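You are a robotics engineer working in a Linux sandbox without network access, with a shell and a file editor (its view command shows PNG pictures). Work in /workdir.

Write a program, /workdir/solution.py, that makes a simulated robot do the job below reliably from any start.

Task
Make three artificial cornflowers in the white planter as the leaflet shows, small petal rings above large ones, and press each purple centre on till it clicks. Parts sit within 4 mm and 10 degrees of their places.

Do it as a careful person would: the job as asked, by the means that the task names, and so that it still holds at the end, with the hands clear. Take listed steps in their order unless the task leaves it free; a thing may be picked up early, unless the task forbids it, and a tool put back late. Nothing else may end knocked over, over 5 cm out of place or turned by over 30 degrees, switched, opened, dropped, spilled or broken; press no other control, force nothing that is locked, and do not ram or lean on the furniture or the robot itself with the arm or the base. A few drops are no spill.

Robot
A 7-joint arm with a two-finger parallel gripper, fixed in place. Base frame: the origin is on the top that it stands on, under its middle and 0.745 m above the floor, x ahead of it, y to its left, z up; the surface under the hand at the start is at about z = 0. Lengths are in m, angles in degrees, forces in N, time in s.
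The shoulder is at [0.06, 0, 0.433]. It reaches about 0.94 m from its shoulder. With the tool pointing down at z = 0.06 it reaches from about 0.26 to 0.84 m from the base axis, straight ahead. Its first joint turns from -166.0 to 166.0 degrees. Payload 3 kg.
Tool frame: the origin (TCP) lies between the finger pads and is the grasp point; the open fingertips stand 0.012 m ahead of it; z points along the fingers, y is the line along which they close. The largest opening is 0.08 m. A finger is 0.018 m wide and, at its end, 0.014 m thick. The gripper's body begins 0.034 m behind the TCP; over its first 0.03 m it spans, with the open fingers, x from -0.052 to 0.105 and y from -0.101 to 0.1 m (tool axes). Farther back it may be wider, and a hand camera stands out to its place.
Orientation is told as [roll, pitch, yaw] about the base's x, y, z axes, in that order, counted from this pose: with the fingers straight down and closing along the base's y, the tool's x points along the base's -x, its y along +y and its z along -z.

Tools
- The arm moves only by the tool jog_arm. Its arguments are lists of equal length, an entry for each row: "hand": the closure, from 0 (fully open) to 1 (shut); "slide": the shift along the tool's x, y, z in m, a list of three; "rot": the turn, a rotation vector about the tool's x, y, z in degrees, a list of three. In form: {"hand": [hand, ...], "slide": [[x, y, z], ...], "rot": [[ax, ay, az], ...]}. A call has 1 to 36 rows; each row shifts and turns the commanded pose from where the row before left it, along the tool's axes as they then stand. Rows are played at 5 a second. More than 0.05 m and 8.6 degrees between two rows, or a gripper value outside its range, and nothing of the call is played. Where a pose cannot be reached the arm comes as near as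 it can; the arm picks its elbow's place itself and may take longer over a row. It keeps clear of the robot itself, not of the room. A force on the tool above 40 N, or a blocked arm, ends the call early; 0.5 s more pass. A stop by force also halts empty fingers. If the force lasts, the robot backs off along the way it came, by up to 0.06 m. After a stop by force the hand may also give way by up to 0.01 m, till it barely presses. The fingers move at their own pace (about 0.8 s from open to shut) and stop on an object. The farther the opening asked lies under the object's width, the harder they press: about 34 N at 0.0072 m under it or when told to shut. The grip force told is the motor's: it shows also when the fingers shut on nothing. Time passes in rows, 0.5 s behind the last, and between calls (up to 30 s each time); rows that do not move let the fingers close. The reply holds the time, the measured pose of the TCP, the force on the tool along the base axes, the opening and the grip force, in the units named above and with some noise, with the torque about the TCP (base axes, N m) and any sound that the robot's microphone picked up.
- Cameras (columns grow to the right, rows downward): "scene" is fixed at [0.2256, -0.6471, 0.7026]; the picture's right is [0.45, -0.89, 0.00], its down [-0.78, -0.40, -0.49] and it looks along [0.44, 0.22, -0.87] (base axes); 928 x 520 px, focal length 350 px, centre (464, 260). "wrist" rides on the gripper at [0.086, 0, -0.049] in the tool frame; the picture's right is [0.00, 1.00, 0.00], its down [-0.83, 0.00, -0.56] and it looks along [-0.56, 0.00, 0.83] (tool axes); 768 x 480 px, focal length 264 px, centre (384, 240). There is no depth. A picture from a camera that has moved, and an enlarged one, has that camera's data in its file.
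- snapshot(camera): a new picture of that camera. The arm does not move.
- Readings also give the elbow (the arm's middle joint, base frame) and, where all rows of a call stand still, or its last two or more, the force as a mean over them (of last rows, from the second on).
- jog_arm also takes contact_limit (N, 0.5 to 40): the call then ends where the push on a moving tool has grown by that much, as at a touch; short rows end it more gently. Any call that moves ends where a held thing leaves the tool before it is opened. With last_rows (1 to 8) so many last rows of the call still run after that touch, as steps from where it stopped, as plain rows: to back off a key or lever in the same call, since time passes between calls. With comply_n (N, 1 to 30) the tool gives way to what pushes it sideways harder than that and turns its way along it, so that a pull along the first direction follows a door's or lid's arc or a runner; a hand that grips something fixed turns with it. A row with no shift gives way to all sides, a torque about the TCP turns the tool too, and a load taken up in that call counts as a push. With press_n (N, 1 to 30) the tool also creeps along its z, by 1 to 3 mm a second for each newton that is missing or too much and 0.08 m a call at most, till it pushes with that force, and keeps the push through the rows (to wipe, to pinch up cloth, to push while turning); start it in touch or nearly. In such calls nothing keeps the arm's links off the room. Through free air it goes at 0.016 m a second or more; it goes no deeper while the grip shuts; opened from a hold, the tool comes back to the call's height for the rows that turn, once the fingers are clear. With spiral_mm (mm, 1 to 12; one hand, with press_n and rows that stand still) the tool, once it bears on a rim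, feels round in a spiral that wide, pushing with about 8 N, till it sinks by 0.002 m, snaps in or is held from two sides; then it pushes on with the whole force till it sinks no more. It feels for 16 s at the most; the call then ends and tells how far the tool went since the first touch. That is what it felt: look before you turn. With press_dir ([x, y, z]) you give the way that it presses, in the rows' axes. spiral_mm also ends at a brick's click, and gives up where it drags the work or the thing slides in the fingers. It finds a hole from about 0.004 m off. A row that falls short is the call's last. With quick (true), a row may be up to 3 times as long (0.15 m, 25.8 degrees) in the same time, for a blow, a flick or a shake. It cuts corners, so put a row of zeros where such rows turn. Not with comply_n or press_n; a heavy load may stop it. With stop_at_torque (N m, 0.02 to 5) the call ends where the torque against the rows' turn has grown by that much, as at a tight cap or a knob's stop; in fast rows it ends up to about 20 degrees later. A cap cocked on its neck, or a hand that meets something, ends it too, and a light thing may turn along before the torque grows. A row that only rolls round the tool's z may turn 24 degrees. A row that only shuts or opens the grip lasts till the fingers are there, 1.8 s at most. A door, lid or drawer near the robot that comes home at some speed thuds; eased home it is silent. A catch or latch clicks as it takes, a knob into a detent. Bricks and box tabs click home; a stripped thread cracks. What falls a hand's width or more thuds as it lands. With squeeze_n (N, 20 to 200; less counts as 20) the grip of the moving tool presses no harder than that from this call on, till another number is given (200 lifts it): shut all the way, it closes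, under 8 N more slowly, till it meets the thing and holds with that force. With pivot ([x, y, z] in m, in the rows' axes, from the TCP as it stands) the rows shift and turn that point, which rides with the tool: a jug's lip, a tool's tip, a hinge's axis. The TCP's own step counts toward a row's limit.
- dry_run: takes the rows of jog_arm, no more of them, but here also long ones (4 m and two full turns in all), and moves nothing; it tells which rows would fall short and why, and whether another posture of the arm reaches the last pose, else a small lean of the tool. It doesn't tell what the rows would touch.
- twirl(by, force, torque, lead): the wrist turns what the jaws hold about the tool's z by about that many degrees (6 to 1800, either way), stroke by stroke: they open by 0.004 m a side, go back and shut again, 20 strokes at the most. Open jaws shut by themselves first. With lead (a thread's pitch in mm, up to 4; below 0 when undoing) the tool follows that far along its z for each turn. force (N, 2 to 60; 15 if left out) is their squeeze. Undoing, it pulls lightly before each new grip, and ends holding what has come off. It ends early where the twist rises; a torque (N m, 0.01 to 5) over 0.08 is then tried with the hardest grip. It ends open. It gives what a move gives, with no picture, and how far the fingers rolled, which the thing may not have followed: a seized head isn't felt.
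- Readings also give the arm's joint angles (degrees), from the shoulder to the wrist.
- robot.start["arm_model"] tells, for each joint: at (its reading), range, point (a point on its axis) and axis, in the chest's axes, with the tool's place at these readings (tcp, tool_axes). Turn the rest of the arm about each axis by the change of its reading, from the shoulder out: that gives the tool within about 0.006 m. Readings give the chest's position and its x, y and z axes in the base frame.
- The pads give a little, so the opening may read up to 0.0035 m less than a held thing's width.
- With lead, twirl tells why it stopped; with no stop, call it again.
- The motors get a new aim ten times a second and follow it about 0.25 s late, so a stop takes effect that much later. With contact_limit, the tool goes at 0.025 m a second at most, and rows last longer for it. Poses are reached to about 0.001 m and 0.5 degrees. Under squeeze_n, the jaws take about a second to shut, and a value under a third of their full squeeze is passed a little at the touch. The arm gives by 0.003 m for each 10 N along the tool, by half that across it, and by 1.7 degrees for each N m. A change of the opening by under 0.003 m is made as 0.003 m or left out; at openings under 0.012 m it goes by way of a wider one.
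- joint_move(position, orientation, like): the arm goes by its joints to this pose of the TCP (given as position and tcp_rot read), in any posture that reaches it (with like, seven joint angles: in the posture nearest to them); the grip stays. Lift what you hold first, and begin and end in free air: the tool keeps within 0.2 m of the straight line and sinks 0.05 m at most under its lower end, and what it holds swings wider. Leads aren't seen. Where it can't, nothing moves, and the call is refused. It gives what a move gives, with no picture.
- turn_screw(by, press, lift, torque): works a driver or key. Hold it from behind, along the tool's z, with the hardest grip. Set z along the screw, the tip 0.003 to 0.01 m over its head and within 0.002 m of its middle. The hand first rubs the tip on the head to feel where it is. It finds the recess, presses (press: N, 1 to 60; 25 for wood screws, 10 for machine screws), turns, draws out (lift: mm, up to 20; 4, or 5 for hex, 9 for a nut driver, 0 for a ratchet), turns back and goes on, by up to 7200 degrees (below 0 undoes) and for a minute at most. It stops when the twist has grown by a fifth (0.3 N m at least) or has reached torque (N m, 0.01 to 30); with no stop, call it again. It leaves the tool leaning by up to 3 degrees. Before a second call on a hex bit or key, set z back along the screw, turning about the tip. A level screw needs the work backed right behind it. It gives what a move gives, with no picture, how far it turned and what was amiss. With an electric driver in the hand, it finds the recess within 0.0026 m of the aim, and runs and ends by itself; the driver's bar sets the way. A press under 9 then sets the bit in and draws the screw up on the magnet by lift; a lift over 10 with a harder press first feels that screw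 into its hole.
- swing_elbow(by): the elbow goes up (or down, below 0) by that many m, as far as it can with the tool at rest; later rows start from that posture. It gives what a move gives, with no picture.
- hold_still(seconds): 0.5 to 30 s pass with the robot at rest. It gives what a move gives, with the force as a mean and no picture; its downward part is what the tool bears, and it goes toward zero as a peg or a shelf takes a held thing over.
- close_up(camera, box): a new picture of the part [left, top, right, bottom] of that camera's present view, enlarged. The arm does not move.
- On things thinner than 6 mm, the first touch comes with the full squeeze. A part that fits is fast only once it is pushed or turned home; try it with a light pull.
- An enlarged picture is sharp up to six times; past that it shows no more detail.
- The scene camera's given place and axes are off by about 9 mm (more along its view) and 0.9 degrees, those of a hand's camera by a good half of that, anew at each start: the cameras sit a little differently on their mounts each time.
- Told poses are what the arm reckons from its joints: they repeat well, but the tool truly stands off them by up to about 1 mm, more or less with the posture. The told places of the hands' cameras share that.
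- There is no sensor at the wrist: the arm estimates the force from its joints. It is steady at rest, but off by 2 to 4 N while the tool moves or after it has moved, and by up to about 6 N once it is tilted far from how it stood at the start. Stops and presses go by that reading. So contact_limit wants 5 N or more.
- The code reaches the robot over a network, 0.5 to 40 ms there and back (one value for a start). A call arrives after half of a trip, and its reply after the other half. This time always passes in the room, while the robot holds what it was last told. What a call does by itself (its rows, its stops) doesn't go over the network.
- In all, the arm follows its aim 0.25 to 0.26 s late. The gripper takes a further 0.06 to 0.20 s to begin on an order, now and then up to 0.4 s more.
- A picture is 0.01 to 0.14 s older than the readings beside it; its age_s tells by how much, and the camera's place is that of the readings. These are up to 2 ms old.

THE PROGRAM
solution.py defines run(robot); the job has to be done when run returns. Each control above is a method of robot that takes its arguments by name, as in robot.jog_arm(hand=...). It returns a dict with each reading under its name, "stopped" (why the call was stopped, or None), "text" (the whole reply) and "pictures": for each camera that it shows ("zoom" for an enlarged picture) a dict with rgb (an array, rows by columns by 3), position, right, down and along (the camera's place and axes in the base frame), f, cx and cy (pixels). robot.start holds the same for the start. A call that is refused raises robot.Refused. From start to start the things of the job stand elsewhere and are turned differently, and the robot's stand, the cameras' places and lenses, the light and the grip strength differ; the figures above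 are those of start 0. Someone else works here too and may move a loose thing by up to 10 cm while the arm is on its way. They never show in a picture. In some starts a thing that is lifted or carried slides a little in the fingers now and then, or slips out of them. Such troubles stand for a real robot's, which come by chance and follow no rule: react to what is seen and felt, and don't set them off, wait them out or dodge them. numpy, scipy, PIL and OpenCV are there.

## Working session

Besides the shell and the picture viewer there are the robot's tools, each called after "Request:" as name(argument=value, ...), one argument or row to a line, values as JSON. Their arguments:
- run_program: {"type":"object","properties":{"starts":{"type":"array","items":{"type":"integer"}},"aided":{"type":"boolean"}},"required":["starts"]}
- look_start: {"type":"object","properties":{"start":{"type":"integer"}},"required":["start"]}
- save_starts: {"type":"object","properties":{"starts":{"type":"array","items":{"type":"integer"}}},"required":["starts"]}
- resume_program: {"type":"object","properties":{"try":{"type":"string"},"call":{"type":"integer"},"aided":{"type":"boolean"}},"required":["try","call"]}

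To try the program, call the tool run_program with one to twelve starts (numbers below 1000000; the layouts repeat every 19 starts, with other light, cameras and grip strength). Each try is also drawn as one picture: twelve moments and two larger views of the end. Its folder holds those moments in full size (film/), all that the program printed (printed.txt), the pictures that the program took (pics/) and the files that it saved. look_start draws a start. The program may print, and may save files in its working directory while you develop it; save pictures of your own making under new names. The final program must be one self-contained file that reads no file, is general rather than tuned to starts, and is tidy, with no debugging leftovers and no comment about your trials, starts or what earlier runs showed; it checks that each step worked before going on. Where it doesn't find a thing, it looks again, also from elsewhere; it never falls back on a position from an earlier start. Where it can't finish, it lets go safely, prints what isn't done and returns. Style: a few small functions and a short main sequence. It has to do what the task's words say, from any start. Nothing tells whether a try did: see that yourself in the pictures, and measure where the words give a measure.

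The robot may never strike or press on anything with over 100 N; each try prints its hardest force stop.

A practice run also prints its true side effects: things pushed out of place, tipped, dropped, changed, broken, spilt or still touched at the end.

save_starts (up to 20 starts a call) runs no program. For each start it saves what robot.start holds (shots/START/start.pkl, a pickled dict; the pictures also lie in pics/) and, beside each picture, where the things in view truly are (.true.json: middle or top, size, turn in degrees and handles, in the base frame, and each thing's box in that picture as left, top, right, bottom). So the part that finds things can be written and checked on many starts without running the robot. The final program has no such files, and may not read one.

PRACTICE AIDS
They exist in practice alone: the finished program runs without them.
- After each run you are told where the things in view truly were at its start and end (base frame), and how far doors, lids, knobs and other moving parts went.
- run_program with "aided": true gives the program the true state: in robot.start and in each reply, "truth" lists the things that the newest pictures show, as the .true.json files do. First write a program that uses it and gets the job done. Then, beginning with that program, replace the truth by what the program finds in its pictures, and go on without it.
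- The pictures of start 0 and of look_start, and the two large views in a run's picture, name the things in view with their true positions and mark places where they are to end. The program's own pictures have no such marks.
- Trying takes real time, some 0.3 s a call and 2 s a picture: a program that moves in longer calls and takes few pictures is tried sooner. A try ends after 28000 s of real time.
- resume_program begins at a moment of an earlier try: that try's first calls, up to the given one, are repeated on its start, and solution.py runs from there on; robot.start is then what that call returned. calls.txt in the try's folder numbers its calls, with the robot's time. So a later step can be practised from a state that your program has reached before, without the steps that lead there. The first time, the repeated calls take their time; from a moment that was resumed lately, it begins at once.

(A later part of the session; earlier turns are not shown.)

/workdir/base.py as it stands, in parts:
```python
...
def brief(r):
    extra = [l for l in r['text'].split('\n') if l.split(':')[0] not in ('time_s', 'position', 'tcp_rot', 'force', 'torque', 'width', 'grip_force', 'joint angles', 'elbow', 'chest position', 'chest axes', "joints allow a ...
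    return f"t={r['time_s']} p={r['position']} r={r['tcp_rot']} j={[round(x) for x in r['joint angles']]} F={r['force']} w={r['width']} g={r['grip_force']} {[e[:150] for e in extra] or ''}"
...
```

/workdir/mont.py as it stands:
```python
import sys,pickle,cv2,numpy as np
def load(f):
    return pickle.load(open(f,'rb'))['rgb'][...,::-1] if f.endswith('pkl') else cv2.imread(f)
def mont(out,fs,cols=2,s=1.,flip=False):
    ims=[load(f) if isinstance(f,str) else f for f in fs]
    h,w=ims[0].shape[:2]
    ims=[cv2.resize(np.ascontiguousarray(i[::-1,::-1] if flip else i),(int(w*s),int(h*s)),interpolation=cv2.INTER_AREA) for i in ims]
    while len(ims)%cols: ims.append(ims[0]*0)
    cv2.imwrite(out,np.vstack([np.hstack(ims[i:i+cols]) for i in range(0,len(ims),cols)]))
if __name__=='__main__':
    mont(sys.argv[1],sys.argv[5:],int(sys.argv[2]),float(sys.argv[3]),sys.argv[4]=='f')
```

View /workdir/v/a.png

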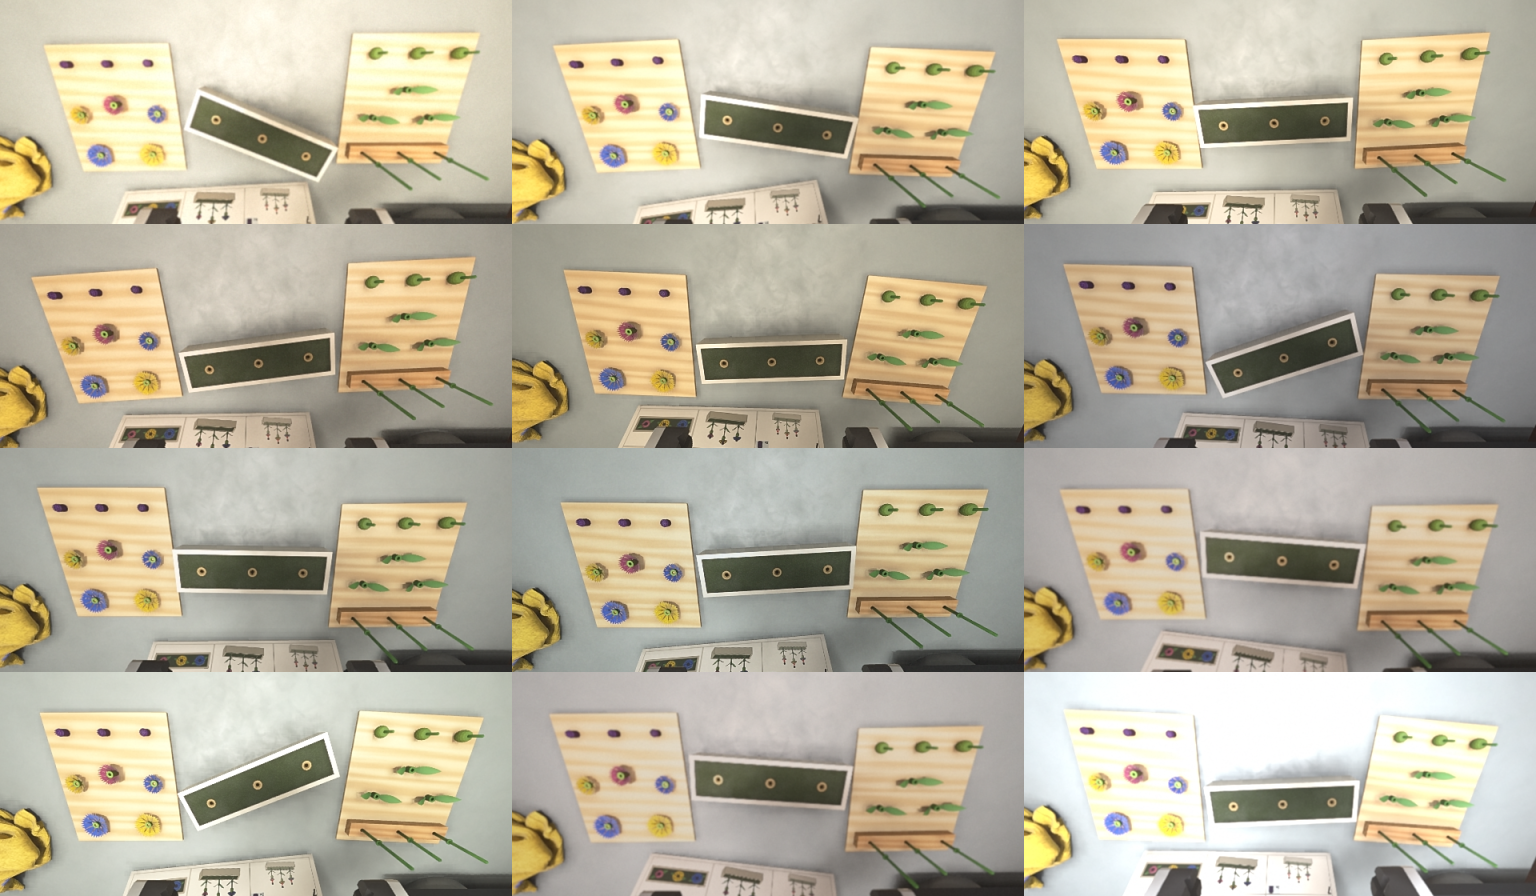

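```bash
cd /workdir; cat > p1.py <<'E'
"""Builds three cornflowers in the planter from the parts on the two boards, as the leaflet shows."""
from collections import namedtuple
from itertools import product

import cv2
import numpy as np
from scipy import ndimage
from scipy.optimize import least_squares
from scipy.spatial.transform import Rotation

MM = 0.001
UP = np.array([0., 0., 1.])
CAMERA = np.array([.086, 0, -.049])
CAMERA_AXES = Rotation.from_matrix([[0, -.8286, -.56], [1, 0, 0], [0, -.56, .8286]]).as_matrix()

# Hue from, hue to, least saturation.
COLOURS = dict(green=(64, 160, .2), yellow=(42, 64, .5), blue=(205, 258, .25), pink=(318, 375, .3),
               purple=(262, 322, .2), cream=(22, 58, .15))

# A pose is the middle of a thing's foot and its axes: z runs up its bore, x along its leaves.
Pose = namedtuple('Pose', 'p R')
# A shape lists turned pieces (colour, profile of (height, radius) in mm) and the edge of a leaf blade.
Shape = namedtuple('Shape', 'name pieces blade', defaults=[None])


def stem_shape(name, length, collar):
    return Shape(name, [('green', [(0, 0), (0, 1.2), (2, 2.5), (collar - 5, 2.5), (collar - 1, 5), (collar, 5), (collar, 2.5),
                                   (length - 2, 2.5), (length, 1.2), (length, 0)])])


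def ring_shape(name, colour, hub, petals):
    return Shape(name, [('green', [(0, 2.85), (0, 6.1), (hub, 6.1), (hub, 2.85)]), (colour, petals)])


SHORT, LONG = stem_shape('short stem', 130, 60), stem_shape('long stem', 165, 82)
LEAF = Shape('leaf pair', [('green', [(0, 3.1), (0, 6.2), (14, 6.2), (14, 3.1)])],
             [(6, 1, 6), (10, 4.5, 13), (15, 6.7, 19), (21, 7.3, 24.5), (27, 6.2, 28), (34, 3.7, 30.5), (41, .5, 32)])
CUP = Shape('cup', [('green', [(0, 3), (0, 5.5), (4, 8.3), (9, 10.2), (14, 10.5), (19, 9.5), (24, 7.5), (24, 2.5),
                               (47.5, 2.5), (50.5, 1), (50.5, 0)])])
LARGE, SMALL = [(3, 6.1), (12.5, 26), (12.5, 0)], [(3, 6.1), (13.5, 18), (13.5, 0)]
LARGE_BLUE, LARGE_YELLOW = (ring_shape(f'large {c} ring', c, 9.5, LARGE) for c in ('blue', 'yellow'))
SMALL_BLUE, SMALL_YELLOW = (ring_shape(f'small {c} ring', c, 9, SMALL) for c in ('blue', 'yellow'))
BUD = ring_shape('pink bud ring', 'pink', 18.5, [(3, 6.1), (22.5, 19), (22.5, 0)])
CENTRE = Shape('centre', [('purple', [(0, 2.8), (0, 6.9), (11, 6.9), (16, 5.3), (16, 0)])])
SOCKET = Shape('socket', [('cream', [(-.1, 8), (0, 8), (0, 5.2)])])


# ---------------------------------------------------------------- geometry

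def unit(v):
    return v / np.maximum(np.linalg.norm(v, axis=-1, keepdims=True), 1e-12)


def rotation(angles):
    return Rotation.from_euler('xyz', angles, degrees=True).as_matrix()


def tool_axes(angles):
    return rotation(angles) @ np.diag([-1., 1., -1.])


def heading(v):
    return np.degrees(np.arctan2(v[1], v[0]))


def tilt(R):
    return np.degrees(np.arccos(np.clip(R[2, 2], -1, 1)))


def upright(p, yaw=0.):
    return Pose(np.array(p, float), rotation([0, 0, yaw]))


def compose(a, b):
    return Pose(a.p + a.R @ b.p, a.R @ b.R)


def inverse(a):
    return Pose(-a.R.T @ a.p, a.R.T)


def along(pose, height):
    return pose.p + height * pose.R[:, 2]


def grid(*axes):
    return np.array(list(product(*axes)), float)


def height_of(shape):
    return max([z for _, profile in shape.pieces for z, _ in profile] + [z for _, _, z in shape.blade or []]) * MM


# ---------------------------------------------------------------- seeing

class View:
    """A picture of the hand's camera, with the camera's measured mounting error taken out."""

    def __init__(self, picture, mount):
        axes = Rotation.from_matrix(np.array([picture[k] for k in ('right', 'down', 'along')]).T).as_matrix()
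        self.eye = picture['position'] + axes @ mount[:3]
        self.axes = axes @ Rotation.from_rotvec(mount[3:]).as_matrix()
        self.f, self.middle = picture['f'], np.array([picture['cx'], picture['cy']]) - .5
        self.rgb = cv2.GaussianBlur(picture['rgb'].astype('f4'), (0, 0), .8)
        self.hsv = cv2.cvtColor(cv2.GaussianBlur(self.rgb, (0, 0), .8) + 3, cv2.COLOR_RGB2HSV)

    def pixels(self, points):
        d = (points - self.eye) @ self.axes
        return self.middle + self.f * d[..., :2] / np.maximum(d[..., 2:], 1e-4)

    def sees(self, points, margin=3):
        uv = self.pixels(points)
        return ((uv > margin) & (uv < np.array(self.rgb.shape[1::-1]) - margin)).all(-1)

    def sample(self, image, points):
        uv = self.pixels(points).astype('f4')
        return cv2.remap(image, uv[..., 0], uv[..., 1], cv2.INTER_LINEAR, borderMode=cv2.BORDER_REPLICATE)

    def mask(self, colour):
        low, high, least = COLOURS[colour]
        off = np.abs((self.hsv[..., 0] - (low + high) / 2 + 180) % 360 - 180)
        return np.clip(((high - low) / 2 - off) / 8 + .5, 0, 1) * np.clip((self.hsv[..., 1] - least) / .12 + .5, 0, 1)


def turned_edges(profile, eye):
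    """Rows (point, outward normal, tangent, 1 for silhouette or 0 for crease) of what an eye sees of a turned piece."""
    zr = np.array(profile, float) * MM
    normals = unit(np.diff(zr, axis=0) * [1, -1])[:, ::-1]
    reach, toward, rows = np.hypot(*eye[:2]), np.arctan2(eye[1], eye[0]), []

    def add(z, r, angle, normal, tangent, outer):
        z, r, angle = np.broadcast_arrays(z, r, angle + toward)
        out, round_ = np.c_[np.cos(angle), np.sin(angle), 0 * z], np.c_[-np.sin(angle), np.cos(angle), 0 * z]
        run = round_ if tangent is None else tangent[1] * out + tangent[0] * UP
        rows.append(np.c_[r[:, None] * out + z[:, None] * UP, normal[1] * out + normal[0] * UP, run, outer + 0 * z])

    for a, b, normal in zip(zr, zr[1:], normals):
        cosine = (a[1] - normal[0] * (eye[2] - a[0]) / normal[1]) / reach if abs(normal[1]) > .01 else 9
        if abs(cosine) < 1:
            count = int(np.clip(np.linalg.norm(b - a) / MM, 1, 30))
            z, r = (a + (b - a) * (np.arange(count)[:, None] + .5) / count).T
            for side in (-1, 1):
                add(z, r, side * np.arccos(cosine), normal, b - a, 1)
    for i, (z, r) in enumerate(zr):
        pair = normals[[max(i - 1, 0), min(i, len(normals) - 1)]]
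        if r == 0 or pair[0, 1] * pair[1, 0] < pair[0, 0] * pair[1, 1] - 1e-9:
            continue
        angle = np.linspace(-np.pi, np.pi, int(np.clip(6 * r / MM, 12, 48)), endpoint=False)
        faces = np.sum([n[1] * (reach * np.cos(angle) - r) + n[0] * (eye[2] - z) > 0 for n in pair], axis=0)
        add(z, r, angle[faces == 1], pair.sum(0), None, 1)
        if pair[0] @ pair[1] < .5 or i in (0, len(normals)):
            add(z, r, angle[faces == 2], (0, 1), None, 0)
    return np.vstack(rows)


def blade_edges(blade):
    edge = np.array(blade) * MM
    mid, run = (edge[1:] + edge[:-1]) / 2, np.diff(edge, axis=0)
    rows = np.vstack([np.c_[mid + k * run, np.tile([0, 1, 0], (len(mid), 1)), run, np.ones(len(mid))] for k in (-.3, 0, .3)])
    return np.vstack([rows * ([sx, sy, 1] * 3 + [1]) for sx in (-1, 1) for sy in (-1, 1)])


def outline(shape, pose, eye):
    """For each piece: its colour, edge points, their outward directions as seen, and which of them are silhouette."""
    local = pose.R.T @ (eye - pose.p)
    pieces = [(colour, turned_edges(profile, local)) for colour, profile in shape.pieces]
    for colour, rows in pieces + ([('green', blade_edges(shape.blade))] if shape.blade else []):
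        out = unit(np.cross(rows[:, 6:9], rows[:, :3] - local))
        out *= np.where((out * rows[:, 3:6]).sum(1, keepdims=True) < 0, -1, 1)
        yield colour, pose.p + rows[:, :3] @ pose.R.T, out @ pose.R.T, rows[:, 9] > 0


def contrast(shape, pose, views, shifts, gap):
    """For each shift of the pose: how much more of the shape's colours lies just inside its outline than just outside."""
    total, count = np.zeros(len(shifts)), 0
    for view in views:
        for colour, points, out, outer in outline(shape, pose, view.eye):
            points, out, mask = shifts[:, None] + points[outer], out[outer], view.mask(colour)
            total += (view.sample(mask, points - gap * out) - view.sample(mask, points + gap * out)).sum(1)
            count += outer.sum()
    return total / count


def edge_offsets(shape, pose, view, reach):
    """Edge points, their directions, how far along these the picture's edge lies, and how clear it is."""
    steps = np.arange(-reach - .3 * MM, reach + .31 * MM, .05 * MM)
    blur = max(1.5, .5 * np.linalg.norm(pose.p - view.eye) / view.f / (.05 * MM))
    for colour, points, out, outer in outline(shape, pose, view.eye):
        if colour != shape.pieces[0][0]:
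            continue
        line = points[:, None] + steps[:, None] * out[:, None]
        seen = np.sqrt(view.sample(view.rgb, line))
        slope = np.linalg.norm(ndimage.gaussian_filter1d(seen, blur, axis=1, order=1, mode='nearest'), axis=2) * blur
        peak = (slope >= np.roll(slope, 1, 1)) & (slope >= np.roll(slope, -1, 1)) & (np.abs(steps) <= reach)
        fall = -ndimage.gaussian_filter1d(view.sample(view.mask(colour), line), 8, axis=1, order=1, mode='nearest') * 20
        merit = peak * np.tanh(slope / .15) * np.where(outer[:, None], np.clip(.5 + fall, .1, 1), .6) / (1 + (steps / reach) ** 2)
        yield points, out, steps[merit.argmax(1)], merit.max(1) * view.sees(points)


def refine(shape, pose, views, prior, spread):
    """Moves the pose onto the edges in the views, held to the prior by its spread; gives the share of edges met too."""
    stiff = np.kron(np.eye(2), prior.R.T) / np.array(spread)[:, None]
    pivot = height_of(shape) / 2
    for reach in np.array([2.5, 2, 1.5, 1, .7, .5]) * MM:
        points, out, offset, merit = map(np.concatenate, zip(*[e for v in views for e in edge_offsets(shape, pose, v, reach)]))
        middle = along(pose, pivot)
        rows = np.c_[out, np.cross(points - middle, out)]
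        back = np.r_[along(prior, pivot) - middle, Rotation.from_matrix(prior.R @ pose.R.T).as_rotvec()]
        step = np.zeros(6)
        for _ in range(6):
            weight = merit / (1 + ((rows @ step - offset) / (.25 * reach)) ** 2) / (.5 * MM) ** 2
            step = np.linalg.solve((rows.T * weight) @ rows + stiff.T @ stiff, (rows.T * weight) @ offset + stiff.T @ stiff @ back)
        R = Rotation.from_rotvec(step[3:]).as_matrix() @ pose.R
        pose = Pose(middle + step[:3] - pivot * R[:, 2], R)
    return pose, np.mean((np.abs(rows @ step - offset) < .3 * MM) & (merit > .1))


def fit(shape, guess, views, reach, turn):
    """The pose near the guess that the views show; reach (m) and turn (degrees) go by the guess's axes."""
    axes = [np.linspace(-r, r, 2 * int(r / (1.5 * MM)) + 1) if r >= 1.5 * MM else [0] for r in reach]
    shifts = grid(*axes) @ guess.R.T
    score = contrast(shape, guess, views, shifts, 1.2 * MM) - .03 * np.sum((shifts @ guess.R / reach) ** 2, axis=1)
    start = Pose(guess.p + shifts[score.argmax()], guess.R)
    pose, met = refine(shape, start, views, guess, np.r_[np.array(reach) / 2, np.radians(turn) / 2])
    return pose, met, contrast(shape, pose, views, np.zeros((1, 3)), 1.2 * MM)[0]
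E
cat > ov.py <<'E'
from p1 import *
import glob,pickle
from mont import mont
def L(run,n):
    c=pickle.load(open(glob.glob(f'runs/{run}/{n:03d}_*.pkl')[0],'rb')); return c,View(c,c['mount'])
def tr(c,word,near,shape):
    T=[t for t in c['truth'] if word in t['name']]
    if not T: return None
    t=min(T,key=lambda t:np.linalg.norm(np.array(t['centre'])-near)); return upright(np.array(t['centre'])-UP*t['size'][2]/2,t['yaw'])
def draw(v,shape,pose,size=380,gam=.6):
    O=list(outline(shape,pose,v.eye)); U=v.pixels(np.vstack([o[1] for o in O])); m=(U.max(0)+U.min(0))/2; h=(U.max(0)-U.min(0)).max()*.58; s=size/2/h
    im=cv2.warpAffine(v.rgb,np.array([[-s,0,size/2+s*m[0]],[0,-s,size/2+s*m[1]]]),(size,size),flags=cv2.INTER_CUBIC)
    im=(255*np.clip(im/255,0,1)**gam).astype('u1')[...,::-1].copy()
    for col,P,N,outer in O:
        for u,o in zip(v.pixels(P),outer): cv2.circle(im,tuple(int(x*16) for x in size/2-s*(u-m)),14,(0,0,255) if o else (255,255,0),-1,cv2.LINE_AA,4)
    return im
if __name__=='__main__':
    import time
    r='009_start22'; ims=[]
    for ns,word,sh in (((9,10),'long',LONG),((22,),'short',SHORT),((24,),'leaf',LEAF),((54,55),'leaf',LEAF),((28,),'leaf',LEAF),((68,69),'cup',CUP),((49,),'cup',CUP),((66,),'large blue',LARGE_BLUE),((77,),'large y',LARGE_YELLOW),((80,),'pink',BUD),((84,),'pink',BUD),((87,),'small b',SMALL_BLUE),((98,),'small y',SMALL_YELLOW),((101,),'centre',CENTRE),((105,),'centre',CENTRE),((108,),'centre',CENTRE)):
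        cv=[L(r,n) for n in ns]; c=cv[0][0]; g=tr(c,word,c['X'],sh); t0=time.time()
        pose,met,con=fit(sh,g,[v for _,v in cv],[.006,.006,.006],[5,5,5]); print(ns,word,((pose.p-g.p)*1000).round(1),round(tilt(pose.R),1),round(met,2),round(con,2),round(time.time()-t0,2))
        ims.append(draw(cv[0][1],sh,pose))
    mont('v/a.png',ims,4)
E
python3 ov.py
```

```text
(9, 10) long [ 3.1  3.1 -0.1] 2.6 0.31 0.41 0.15
(22,) short [-0.3 -1.1  0.4] 0.6 0.7 0.64 0.07
(24,) leaf [0.4 0.2 3.3] 0.2 0.77 0.93 0.08
(54, 55) leaf [ 0.6  0.  -4.1] 0.1 0.42 0.52 0.19
(28,) leaf [-2.3 -0.7 -3.9] 1.5 0.58 0.31 0.09
(68, 69) cup [ 0.1 -0.5  0.5] 1.4 0.77 0.76 0.13
(49,) cup [-0.7 -1.   1.1] 0.4 0.73 0.44 0.07
(66,) large blue [ 0.  -0.4  1.1] 0.9 0.95 0.43 0.06
(77,) large y [ 0.5 -0.9  0.6] 0.1 0.9 0.27 0.06
(80,) pink [ 0.3 -0.6  2. ] 0.4 0.91 0.35 0.07
(84,) pink [0.5 0.6 0.5] 0.7 0.9 0.31 0.07
(87,) small b [ 1.2 -0.6  1.6] 0.6 0.94 0.35 0.06
(98,) small y [ 0.6 -0.2  1.7] 0.2 0.98 0.36 0.06
(101,) centre [-2.4  4.6  3.7] 0.4 0.3 0.16 0.05
(105,) centre [ 0.8  0.8 -0.5] 1.3 0.8 0.2 0.05
(108,) centre [1.5 0.4 2. ] 0.7 0.72 0.66 0.05
```

View /workdir/v/a.png

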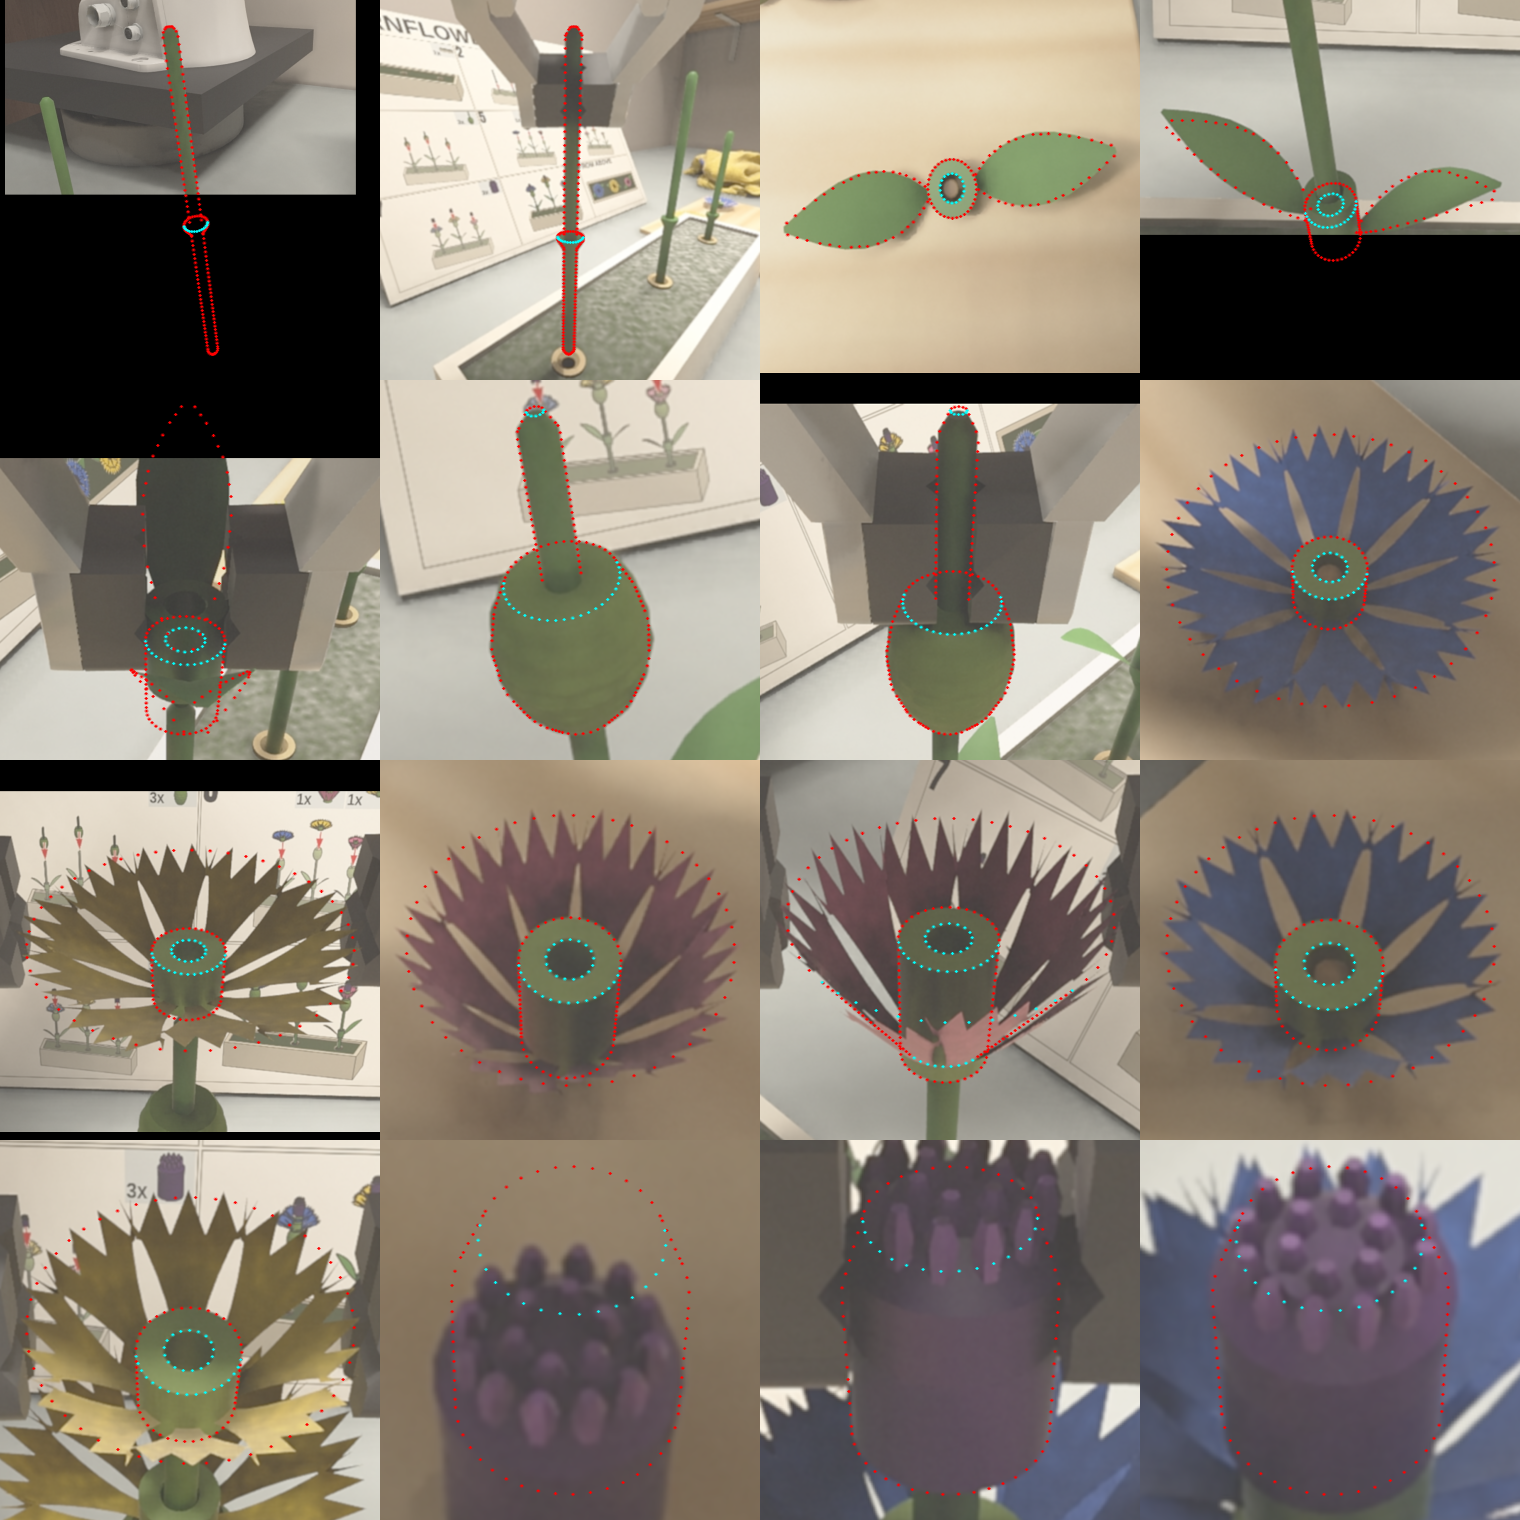

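```bash
cd /workdir; cat > t6.py <<'E'
from ov import *
import p1
from scipy.optimize import minimize
runs=['009_start22','009_start20','009_start26']
def edge_energy(v):
    s=np.sqrt(v.rgb); return np.sqrt((cv2.Sobel(s,-1,1,0)**2+cv2.Sobel(s,-1,0,1)**2).sum(2))
obs=[]
HUB=Shape('h',LEAF.pieces)
for r in runs:
    for n in (24,31,38,30,37,44,47,48,54,55,61,62):
        c,v=L(r,n); g=tr(c,'leaf',c['X']-UP*.04*(n not in (24,31,38)),LEAF)
        if g is None or np.linalg.norm(g.p[:2]-c['X'][:2])>.01: continue
        g=Pose(np.r_[g.p[:2],.008 if g.p[2]<.05 else .08 if g.p[2]<.09 else .102],g.R)
        if n in (24,31,38): g,_,_=fit(HUB,g,[v],[.003,.003,.0001],[.1,.1,.1])
        obs.append([v,g,n])
print(len(obs))
B=np.array([(6,1,4),(10,4.3,10),(15,6.5,15.5),(21,7.3,21),(27,6.2,25.5),(34,3.7,29.5),(41,.5,32)],float)
for it in range(8):
    A=[];b=[]
    sh=Shape('l',[('green',[(7,0),(7,.01),(7.1,0)])],B.tolist())
    for v,g,n in obs:
        P,N,off,m=list(edge_offsets(sh,g,v,(2.5 if it<4 else 1)*MM))[-1]
        J=[]
        for i in range(B.size):
            D=B.copy(); D.flat[i]+=1; J.append((((blade_edges(D)-blade_edges(B))[:,:3]@g.R.T)*N).sum(1))
        w=np.sqrt(m/(1+(off/.0007)**2)); A.append(np.array(J).T*w[:,None]); b.append(off*w)
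    A=np.vstack(A)*1000;b=np.concatenate(b)*1000; reg=np.diag(np.tile([30,1,1],7))
    B+=np.linalg.solve(A.T@A+reg**2,A.T@b).reshape(7,3); print(b.std().round(3))
print(B.round(1).tolist())
sh=Shape('l',LEAF.pieces,B.tolist()); mont('v/a.png',[draw(v,sh,g) for v,g,n in obs[:12]],4)
E
python3 t6.py
```

```text
36
0.368
0.339
0.332
0.331
0.229
0.228
0.227
0.226
[[6.0, 0.6, 2.9], [10.0, 4.0, 7.9], [15.0, 6.7, 13.7], [21.0, 7.9, 19.5], [27.0, 7.1, 24.3], [34.0, 4.3, 28.7], [41.0, 0.5, 31.6]]
```

```bash
cd /workdir; python3 - <<'E'
s=open('p1.py').read()
s=s.replace("[(6, 1, 6), (10, 4.5, 13), (15, 6.7, 19), (21, 7.3, 24.5), (27, 6.2, 28), (34, 3.7, 30.5), (41, .5, 32)]","[(6, .6, 2.9), (10, 4, 7.9), (15, 6.7, 13.7), (21, 7.9, 19.5), (27, 7.1, 24.3), (34, 4.3, 28.7), (41, .5, 31.6)]")
s=s.replace("purple=(262, 322, .2)","purple=(262, 335, .15)")
s=s.replace("""cv2.COLOR_RGB2HSV)

    def pixels""","""cv2.COLOR_RGB2HSV)
        self.maps = {}

    def pixels""")
a=s.index("    def mask(self, colour):"); b=s.index("def turned_edges")
s=s[:a]+'''    def mask(self, colour):
        if colour not in self.maps:
            low, high, least = COLOURS[colour]
            off = np.abs((self.hsv[..., 0] - (low + high) / 2 + 180) % 360 - 180)
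            self.maps[colour] = np.clip(((high - low) / 2 - off) / 8 + .5, 0, 1) * np.clip((self.hsv[..., 1] - least) / .12 + .5, 0, 1)
        return self.maps[colour]

    def edges(self, blur):
        """Cosine and sine of twice the direction across the edge at each pixel; short where there is none."""
        if blur not in self.maps:
            soft = cv2.GaussianBlur(np.sqrt(self.rgb), (0, 0), blur) * blur / 8
            gx, gy = cv2.Sobel(soft, -1, 1, 0), cv2.Sobel(soft, -1, 0, 1)
            both = np.dstack([(gx * gx - gy * gy).sum(2), 2 * (gx * gy).sum(2)])
            self.maps[blur] = both / ((gx * gx + gy * gy).sum(2, keepdims=True) + .1 ** 2)
        return self.maps[blur]


'''+s[b:]
a=s.index("def contrast("); b=s.index("def edge_offsets")
s=s[:a]+'''def match(shape, pose, views, shifts, gap=1.2 * MM):
    """For each shift of the pose: how well the shape's colours end at its outline, and how well edges run along it."""
    colours, edges = [], []
    for view in views:
        blur = max(1, round(.35 * gap * view.f / np.linalg.norm(pose.p - view.eye)))
        for colour, points, out, outer in outline(shape, pose, view.eye):
            moved, mask = shifts[:, None] + points, view.mask(colour)
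            colours.append((view.sample(mask, moved - gap * out) - view.sample(mask, moved + gap * out))[:, outer])
            if colour == shape.pieces[0][0]:
                u, v = unit(view.pixels(points + MM * out) - view.pixels(points)).T
                edges.append((view.sample(view.edges(blur), moved) * np.c_[u * u - v * v, 2 * u * v]).sum(2))
    return np.hstack(colours).mean(1), np.hstack(edges).mean(1)


'''+s[b:]
a=s.index("def fit(")
s=s[:a]+'''def fit(shape, guess, views, reach, turn):
    """The pose near the guess that the views show best; reach (mm) and turn (degrees) go by the guess's axes."""
    reach, found = np.array(reach) * MM, []
    shifts = grid(*[np.linspace(-r, r, 2 * int(r / (1.5 * MM)) + 1) if r >= 1.5 * MM else [0] for r in reach]) @ guess.R.T
    score = sum(match(shape, guess, views, shifts)) - .05 * np.sum((shifts @ guess.R / reach) ** 2, axis=1)
    for _ in range(3):
        shift = shifts[score.argmax()]
        score[np.linalg.norm(shifts - shift, axis=1) < 2.5 * MM] = -9
        pose, met = refine(shape, Pose(guess.p + shift, guess.R), views, guess, np.r_[reach, np.radians(turn)] / 2)
        colour, edge = match(shape, pose, views, np.zeros((1, 3)), .8 * MM)
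        found.append(Fit(pose, (met + colour[0] + edge[0]) / 3, colour[0]))
    return max(found, key=lambda f: f.score)
'''
s=s.replace("Shape = namedtuple('Shape', 'name pieces blade', defaults=[None])\n","Shape = namedtuple('Shape', 'name pieces blade', defaults=[None])\nFit = namedtuple('Fit', 'pose score colour')\n")
open('p1.py','w').write(s)
E
cat > t7.py <<'E'
from ov import *
import sys
runs=[f'009_start{s}' for s in (20,22,25,26,27,24)]
def pair(r,h,o,word,sh,spread):
    c,v=L(r,h); c2,v2=L(r,o); T=Pose(c['p'],tool_axes(c['e'])); T2=Pose(c2['p'],tool_axes(c2['e']))
    g=tr(c,word,c['p'],sh); g2=tr(c2,word,c2['p'],sh)
    if g is None or g2 is None or np.linalg.norm(g2.p-c2['p'])>.18 or np.linalg.norm(g.p-c['p'])>.18: return
    g=Pose(np.r_[g.p[:2],.008],rotation([0,0,c['e'][2]]))
    guess=compose(T2,compose(inverse(T),g)); guess=Pose(guess.p-spread[2]*.7*MM*guess.R[:,2],guess.R)
    f=fit(sh,guess,[v2],spread,[2,8,.5]); e=guess.R.T@(along(f.pose,height_of(sh)/2)-g2.p-UP*height_of(sh)/2)*1000
    print(r[-2:],o,word,e.round(1),'tilt',round(tilt(f.pose.R),1),round(f.score,2),round(f.colour,2)); return draw(v2,sh,f.pose,250)
ims=[]
for items in ([(25+7*i,28+7*i,'leaf',LEAF,[1.4,1,6]) for i in (0,2)],[(46+7*i,49+7*i,'cup',CUP,[3,1,12]) for i in (1,2)],[(67,70,'large blue',LARGE_BLUE,[4,2,4]),(81,84,'pink',BUD,[4,2,4])],[(95,98,'small y',SMALL_YELLOW,[4,2,4]),(102,105,'centre',CENTRE,[2,1,5])]):
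  for it in items:
    for r in runs:
        im=pair(r,*it); ims.append(im if im is not None else np.zeros((250,250,3),'u1'))
mont('v/a.png',ims[:24],6); mont('v/b.png',ims[24:],6)
E
python3 t7.py
```

```text
20 28 leaf [ 0.1  1.3 -0.9] tilt 1.2 0.51 0.23
22 28 leaf [-0.4  0.4  1. ] tilt 1.3 0.46 0.2
25 28 leaf [-0.7 -0.4  0.1] tilt 1.2 0.48 0.25
26 28 leaf [-0.  -0.8 -0. ] tilt 1.2 0.5 0.23
27 28 leaf [-0.  -0.5 -1.1] tilt 0.7 0.52 0.23
24 28 leaf [-0.1 -0.3 -1. ] tilt 1.5 0.4 0.26
20 42 leaf [ 0.5  1.  -0.1] tilt 0.5 0.5 0.23
22 42 leaf [-0.3  0.2  1.1] tilt 1.0 0.45 0.22
25 42 leaf [-0.2 -0.8 -0.2] tilt 2.5 0.47 0.24
26 42 leaf [ 0.9 -1.  -0.4] tilt 1.3 0.52 0.27
27 42 leaf [ 0.4 -0.7 -0.6] tilt 0.9 0.52 0.26
24 42 leaf [-0.1  0.2 -1.3] tilt 2.0 0.47 0.26
20 56 cup [ 0.2  1.  -0. ] tilt 0.2 0.53 0.22
22 56 cup [-0.6  0.1  1.4] tilt 0.2 0.5 0.33
25 56 cup [-2.9 -0.5  0.7] tilt 0.6 0.55 0.54
26 56 cup [-0.2 -0.3 -0.6] tilt 0.8 0.59 0.42
27 56 cup [-0.7  0.2 -0.9] tilt 0.7 0.61 0.42
24 56 cup [-1.   0.9 -0.7] tilt 1.5 0.55 0.35
20 63 cup [-0.1 -0.3  0.3] tilt 0.2 0.55 0.24
22 63 cup [-0.9 -1.1  0.7] tilt 0.7 0.55 0.35
25 63 cup [-3.   0.5  1. ] tilt 1.1 0.65 0.54
26 63 cup [-1.1  0.1 -0.8] tilt 1.0 0.57 0.43
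27 63 cup [-1.   1.  -0.3] tilt 0.4 0.61 0.43
24 63 cup [-0.5  1.6 -0.3] tilt 1.3 0.5 0.29
20 70 large blue [ 1.6  2.1 -1.5] tilt 0.5 0.58 0.32
22 70 large blue [ 1.7  0.4 -0.3] tilt 0.8 0.64 0.36
25 70 large blue [-1.5  0.2  0. ] tilt 1.7 0.64 0.35
26 70 large blue [ 1.  -0.4 -1.4] tilt 1.2 0.65 0.4
27 70 large blue [ 0.3  0.3 -1.4] tilt 0.9 0.66 0.39
24 70 large blue [-0.1  0.4 -1.8] tilt 1.4 0.66 0.4
20 84 pink [ 1.5  0.1 -0.3] tilt 0.8 0.64 0.29
22 84 pink [ 0.4 -0.8  0.1] tilt 0.6 0.6 0.25
25 84 pink [-0.4  0.1 -0.6] tilt 0.6 0.67 0.37
26 84 pink [ 0.1 -0.3 -0.7] tilt 1.4 0.64 0.32
27 84 pink [ 1.5  0.7 -0.6] tilt 1.3 0.63 0.26
24 84 pink [-0.  1. -1.] tilt 0.3 0.63 0.25
20 98 small y [ 1.6  1.  -0.9] tilt 1.3 0.65 0.32
22 98 small y [ 1.1 -0.6  0.2] tilt 1.1 0.7 0.32
25 98 small y [ 1.  -1.  -1.6] tilt 0.5 0.6 0.37
26 98 small y [-0.2 -0.8 -1.2] tilt 1.2 0.61 0.34
27 98 small y [ 0.1  0.2 -1. ] tilt 2.7 0.67 0.37
24 98 small y [ 0.3  0.2 -1.5] tilt 1.5 0.65 0.35
20 105 centre [ 0.2  1.5 -0.8] tilt 1.7 0.47 0.4
22 105 centre [0.2 0.  0.4] tilt 0.3 0.49 0.37
25 105 centre [ 0.4 -0.6 -0.8] tilt 0.6 0.52 0.45
26 105 centre [ 0.9 -1.1 -1.6] tilt 0.4 0.5 0.4
27 105 centre [ 0.1 -0.2 -0.8] tilt 0.9 0.54 0.43
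24 105 centre [ 0.5  0.3 -1.8] tilt 0.2 0.49 0.34
```

View /workdir/v/a.png

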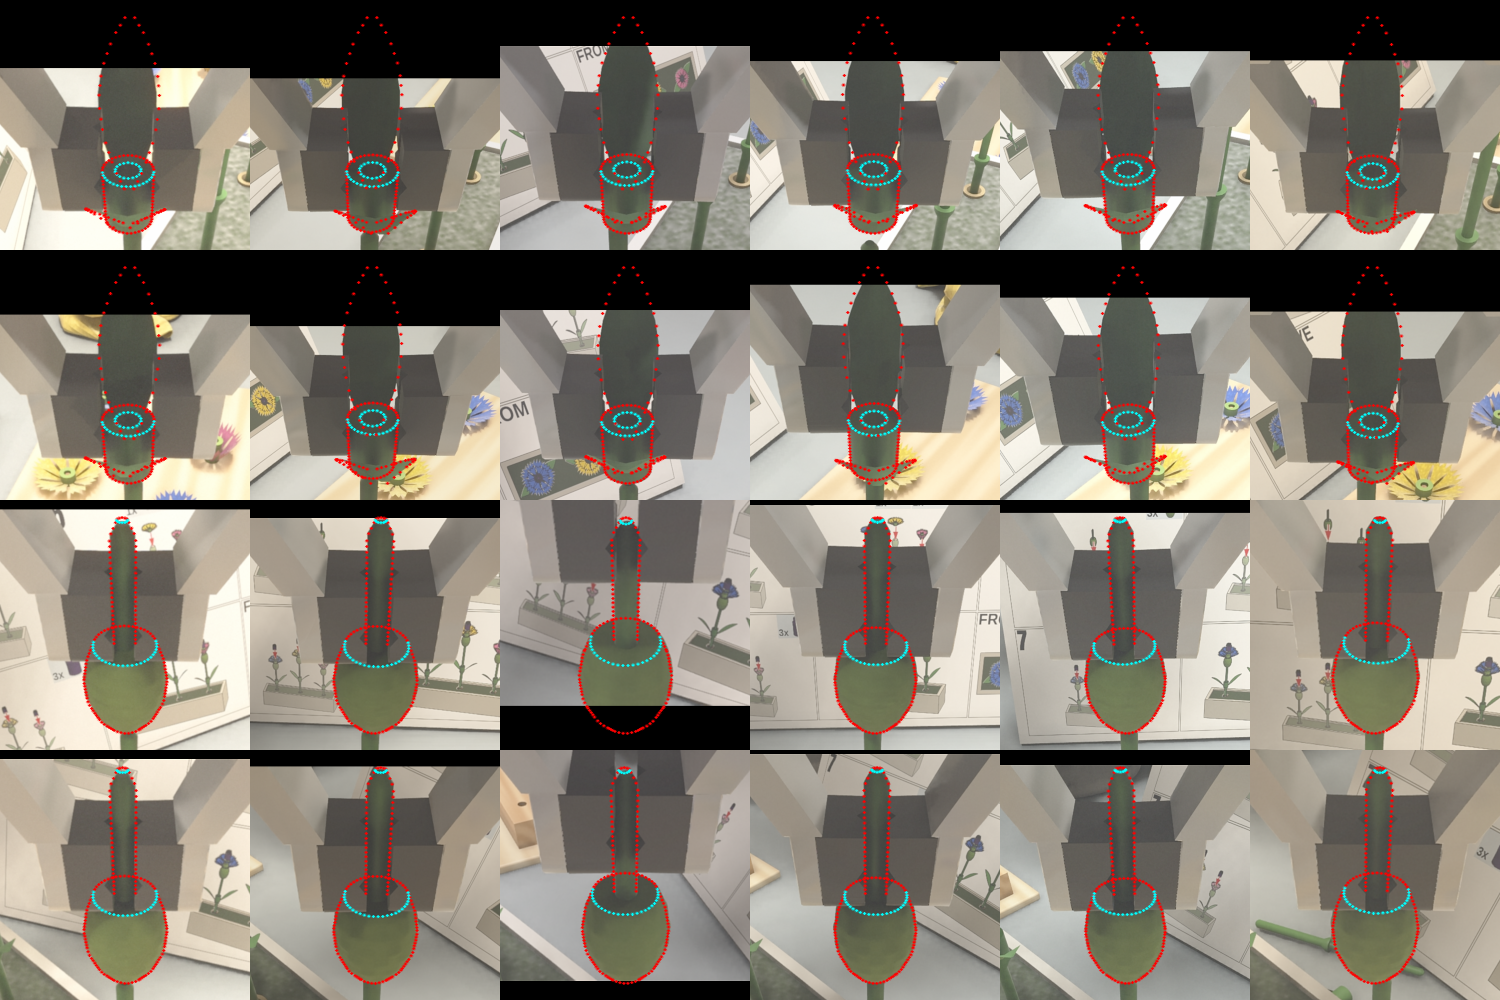

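```bash
cd /workdir; cat > t8.py <<'E'
from ov import *
runs=[f'009_start{s}' for s in (20,22,25,26)]
def calib(prof,sets,word,free,colour='green',extra=[]):
    prof=np.array(prof,float); mk=lambda P: Shape('x',[(colour,[tuple(x) for x in P])]+extra); obs=[]
    for r in runs:
        for ns in sets:
            cv=[L(r,n) for n in ns]; g=tr(cv[0][0],word,cv[0][0]['X'],None)
            if g is None: continue
            f=fit(mk(prof),g,[v for _,v in cv],[4,4,4],[5,5,.1])
            if f.score>.35: obs.append([[v for _,v in cv],f.pose])
    for it in range(6):
        H=np.eye(len(free))*3.; b=np.zeros(len(free))
        for o in obs:
            o[1],_=refine(mk(prof),o[1],o[0],o[1],[.005]*3+[.05,.05,.001]); J=[];K=[];e=[]
            for v in o[0]:
                P,N,off,m=list(edge_offsets(mk(prof),o[1],v,.7*MM))[0]; w=np.sqrt(m/(1+(off/.0002)**2))
                q=(P-o[1].p)@o[1].R; z=q[:,2]*1000; rr=np.hypot(q[:,0],q[:,1])*1000; rad=unit(q*[1,1,0])@o[1].R.T
                Wt=np.zeros((len(P),len(prof)))
                for i,(zz,r_) in enumerate(zip(z,rr)):
                    d=np.diff(prof,axis=0); t=np.clip((([zz,r_]-prof[:-1])*d).sum(1)/(d*d).sum(1),0,1); k=np.linalg.norm(prof[:-1]+t[:,None]*d-[zz,r_],axis=1).argmin(); Wt[i,k]=1-t[k]; Wt[i,k+1]=t[k]
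                J.append(np.stack([Wt[:,list(ix)].sum(1)*((rad*N).sum(1) if ax else N@o[1].R[:,2]) for ix,ax in free],1)*w[:,None]); K.append(np.c_[N,np.cross(P-o[1].p,N)*30]*w[:,None]); e.append(off*1000*w)
            J,K,e=np.vstack(J),np.vstack(K),np.concatenate(e); Pj=J-K@np.linalg.solve(K.T@K+1e-3*np.eye(6),K.T@J); H+=Pj.T@Pj; b+=Pj.T@e
        for (ix,ax),d in zip(free,np.linalg.solve(H,b)): prof[list(ix),ax]+=d
    print(word,len(obs),prof.round(2).tolist()); print('   z',[round(o[1].p[2],4) for o in obs])
    return [draw(o[0][0],mk(prof),o[1],300) for o in obs[:5]]
ims=calib([(0, 3), (0, 5.5), (3,7.7),(6, 9.3), (10, 10.4), (14, 10.6), (19, 9.6), (24, 7.5), (24, 2.5),(47.5, 2.5), (50.5, 1), (50.5, 0)],[(68,69),(75,76),(82,83)],'cup',[((i,),1) for i in (1,2,3,4,5,6,7,10)]+[((8,9),1),((9,),0),((10,11),0)])
ims+=calib([(90,2.5),(128,2.5),(130,1.2),(130,0)],[(26,27),(40,41),(47,48),(61,62)],'short',[((0,1),1),((1,),0),((2,),1)])
ims+=calib([(0,2.85),(0,6.1),(9.5,6.1),(9.5,2.85)],[(89,90),(96,97)],'large',[((1,2),1),((0,3),1)])
ims+=calib([(0,2.85),(0,6.1),(9,6.1),(9,2.85)],[(103,104),(111,112)],'small',[((1,2),1),((0,3),1)])
ims+=calib([(0,2.85),(0,6.1),(18.5,6.1),(18.5,2.85)],[(119,120),(80,81)],'pink',[((1,2),1),((0,3),1)])
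mont('v/a.png',ims,5)
E
python3 t8.py
```

```text
cup 12 [[0.0, 3.0], [0.0, 5.89], [3.0, 8.02], [6.0, 9.44], [10.0, 10.55], [14.0, 10.77], [19.0, 10.07], [24.0, 7.66], [24.0, 2.42], [48.35, 2.42], [50.47, 1.15], [50.47, 0.0]]
   z [np.float64(0.1365), np.float64(0.1711), np.float64(0.1368), np.float64(0.1374), np.float64(0.1718), np.float64(0.1372), np.float64(0.1362), np.float64(0.1714), np.float64(0.137), np.float64(0.1366), np.float64(0.1714), np.float64(0.1365)]
short 16 [[90.0, 2.62], [128.07, 2.62], [130.0, 1.41], [130.0, 0.0]]
   z [np.float64(0.0193), np.float64(0.0195), np.float64(0.0186), np.float64(0.0191), np.float64(0.0201), np.float64(0.0206), np.float64(0.0202), np.float64(0.0202), np.float64(0.0194), np.float64(0.0192), np.float64(0.0193), np.float64(0.0196), np.float64(0.0194), np.float64(0.019), np.float64(0.0193), np.float64(0.0195)]
large 8 [[0.0, 2.95], [0.0, 6.14], [9.5, 6.14], [9.5, 2.95]]
   z [np.float64(0.1598), np.float64(0.1948), np.float64(0.1616), np.float64(0.1964), np.float64(0.1604), np.float64(0.1952), np.float64(0.1602), np.float64(0.195)]
small 8 [[0.0, 2.98], [0.0, 6.19], [9.0, 6.19], [9.0, 2.98]]
   z [np.float64(0.1697), np.float64(0.2045), np.float64(0.1708), np.float64(0.2055), np.float64(0.1696), np.float64(0.2045), np.float64(0.1695), np.float64(0.2049)]
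pink 8 [[0.0, 2.92], [0.0, 6.15], [18.5, 6.15], [18.5, 2.92]]
   z [np.float64(0.1602), np.float64(0.0069), np.float64(0.1618), np.float64(0.0084), np.float64(0.1605), np.float64(0.0078), np.float64(0.1601), np.float64(0.0072)]
```

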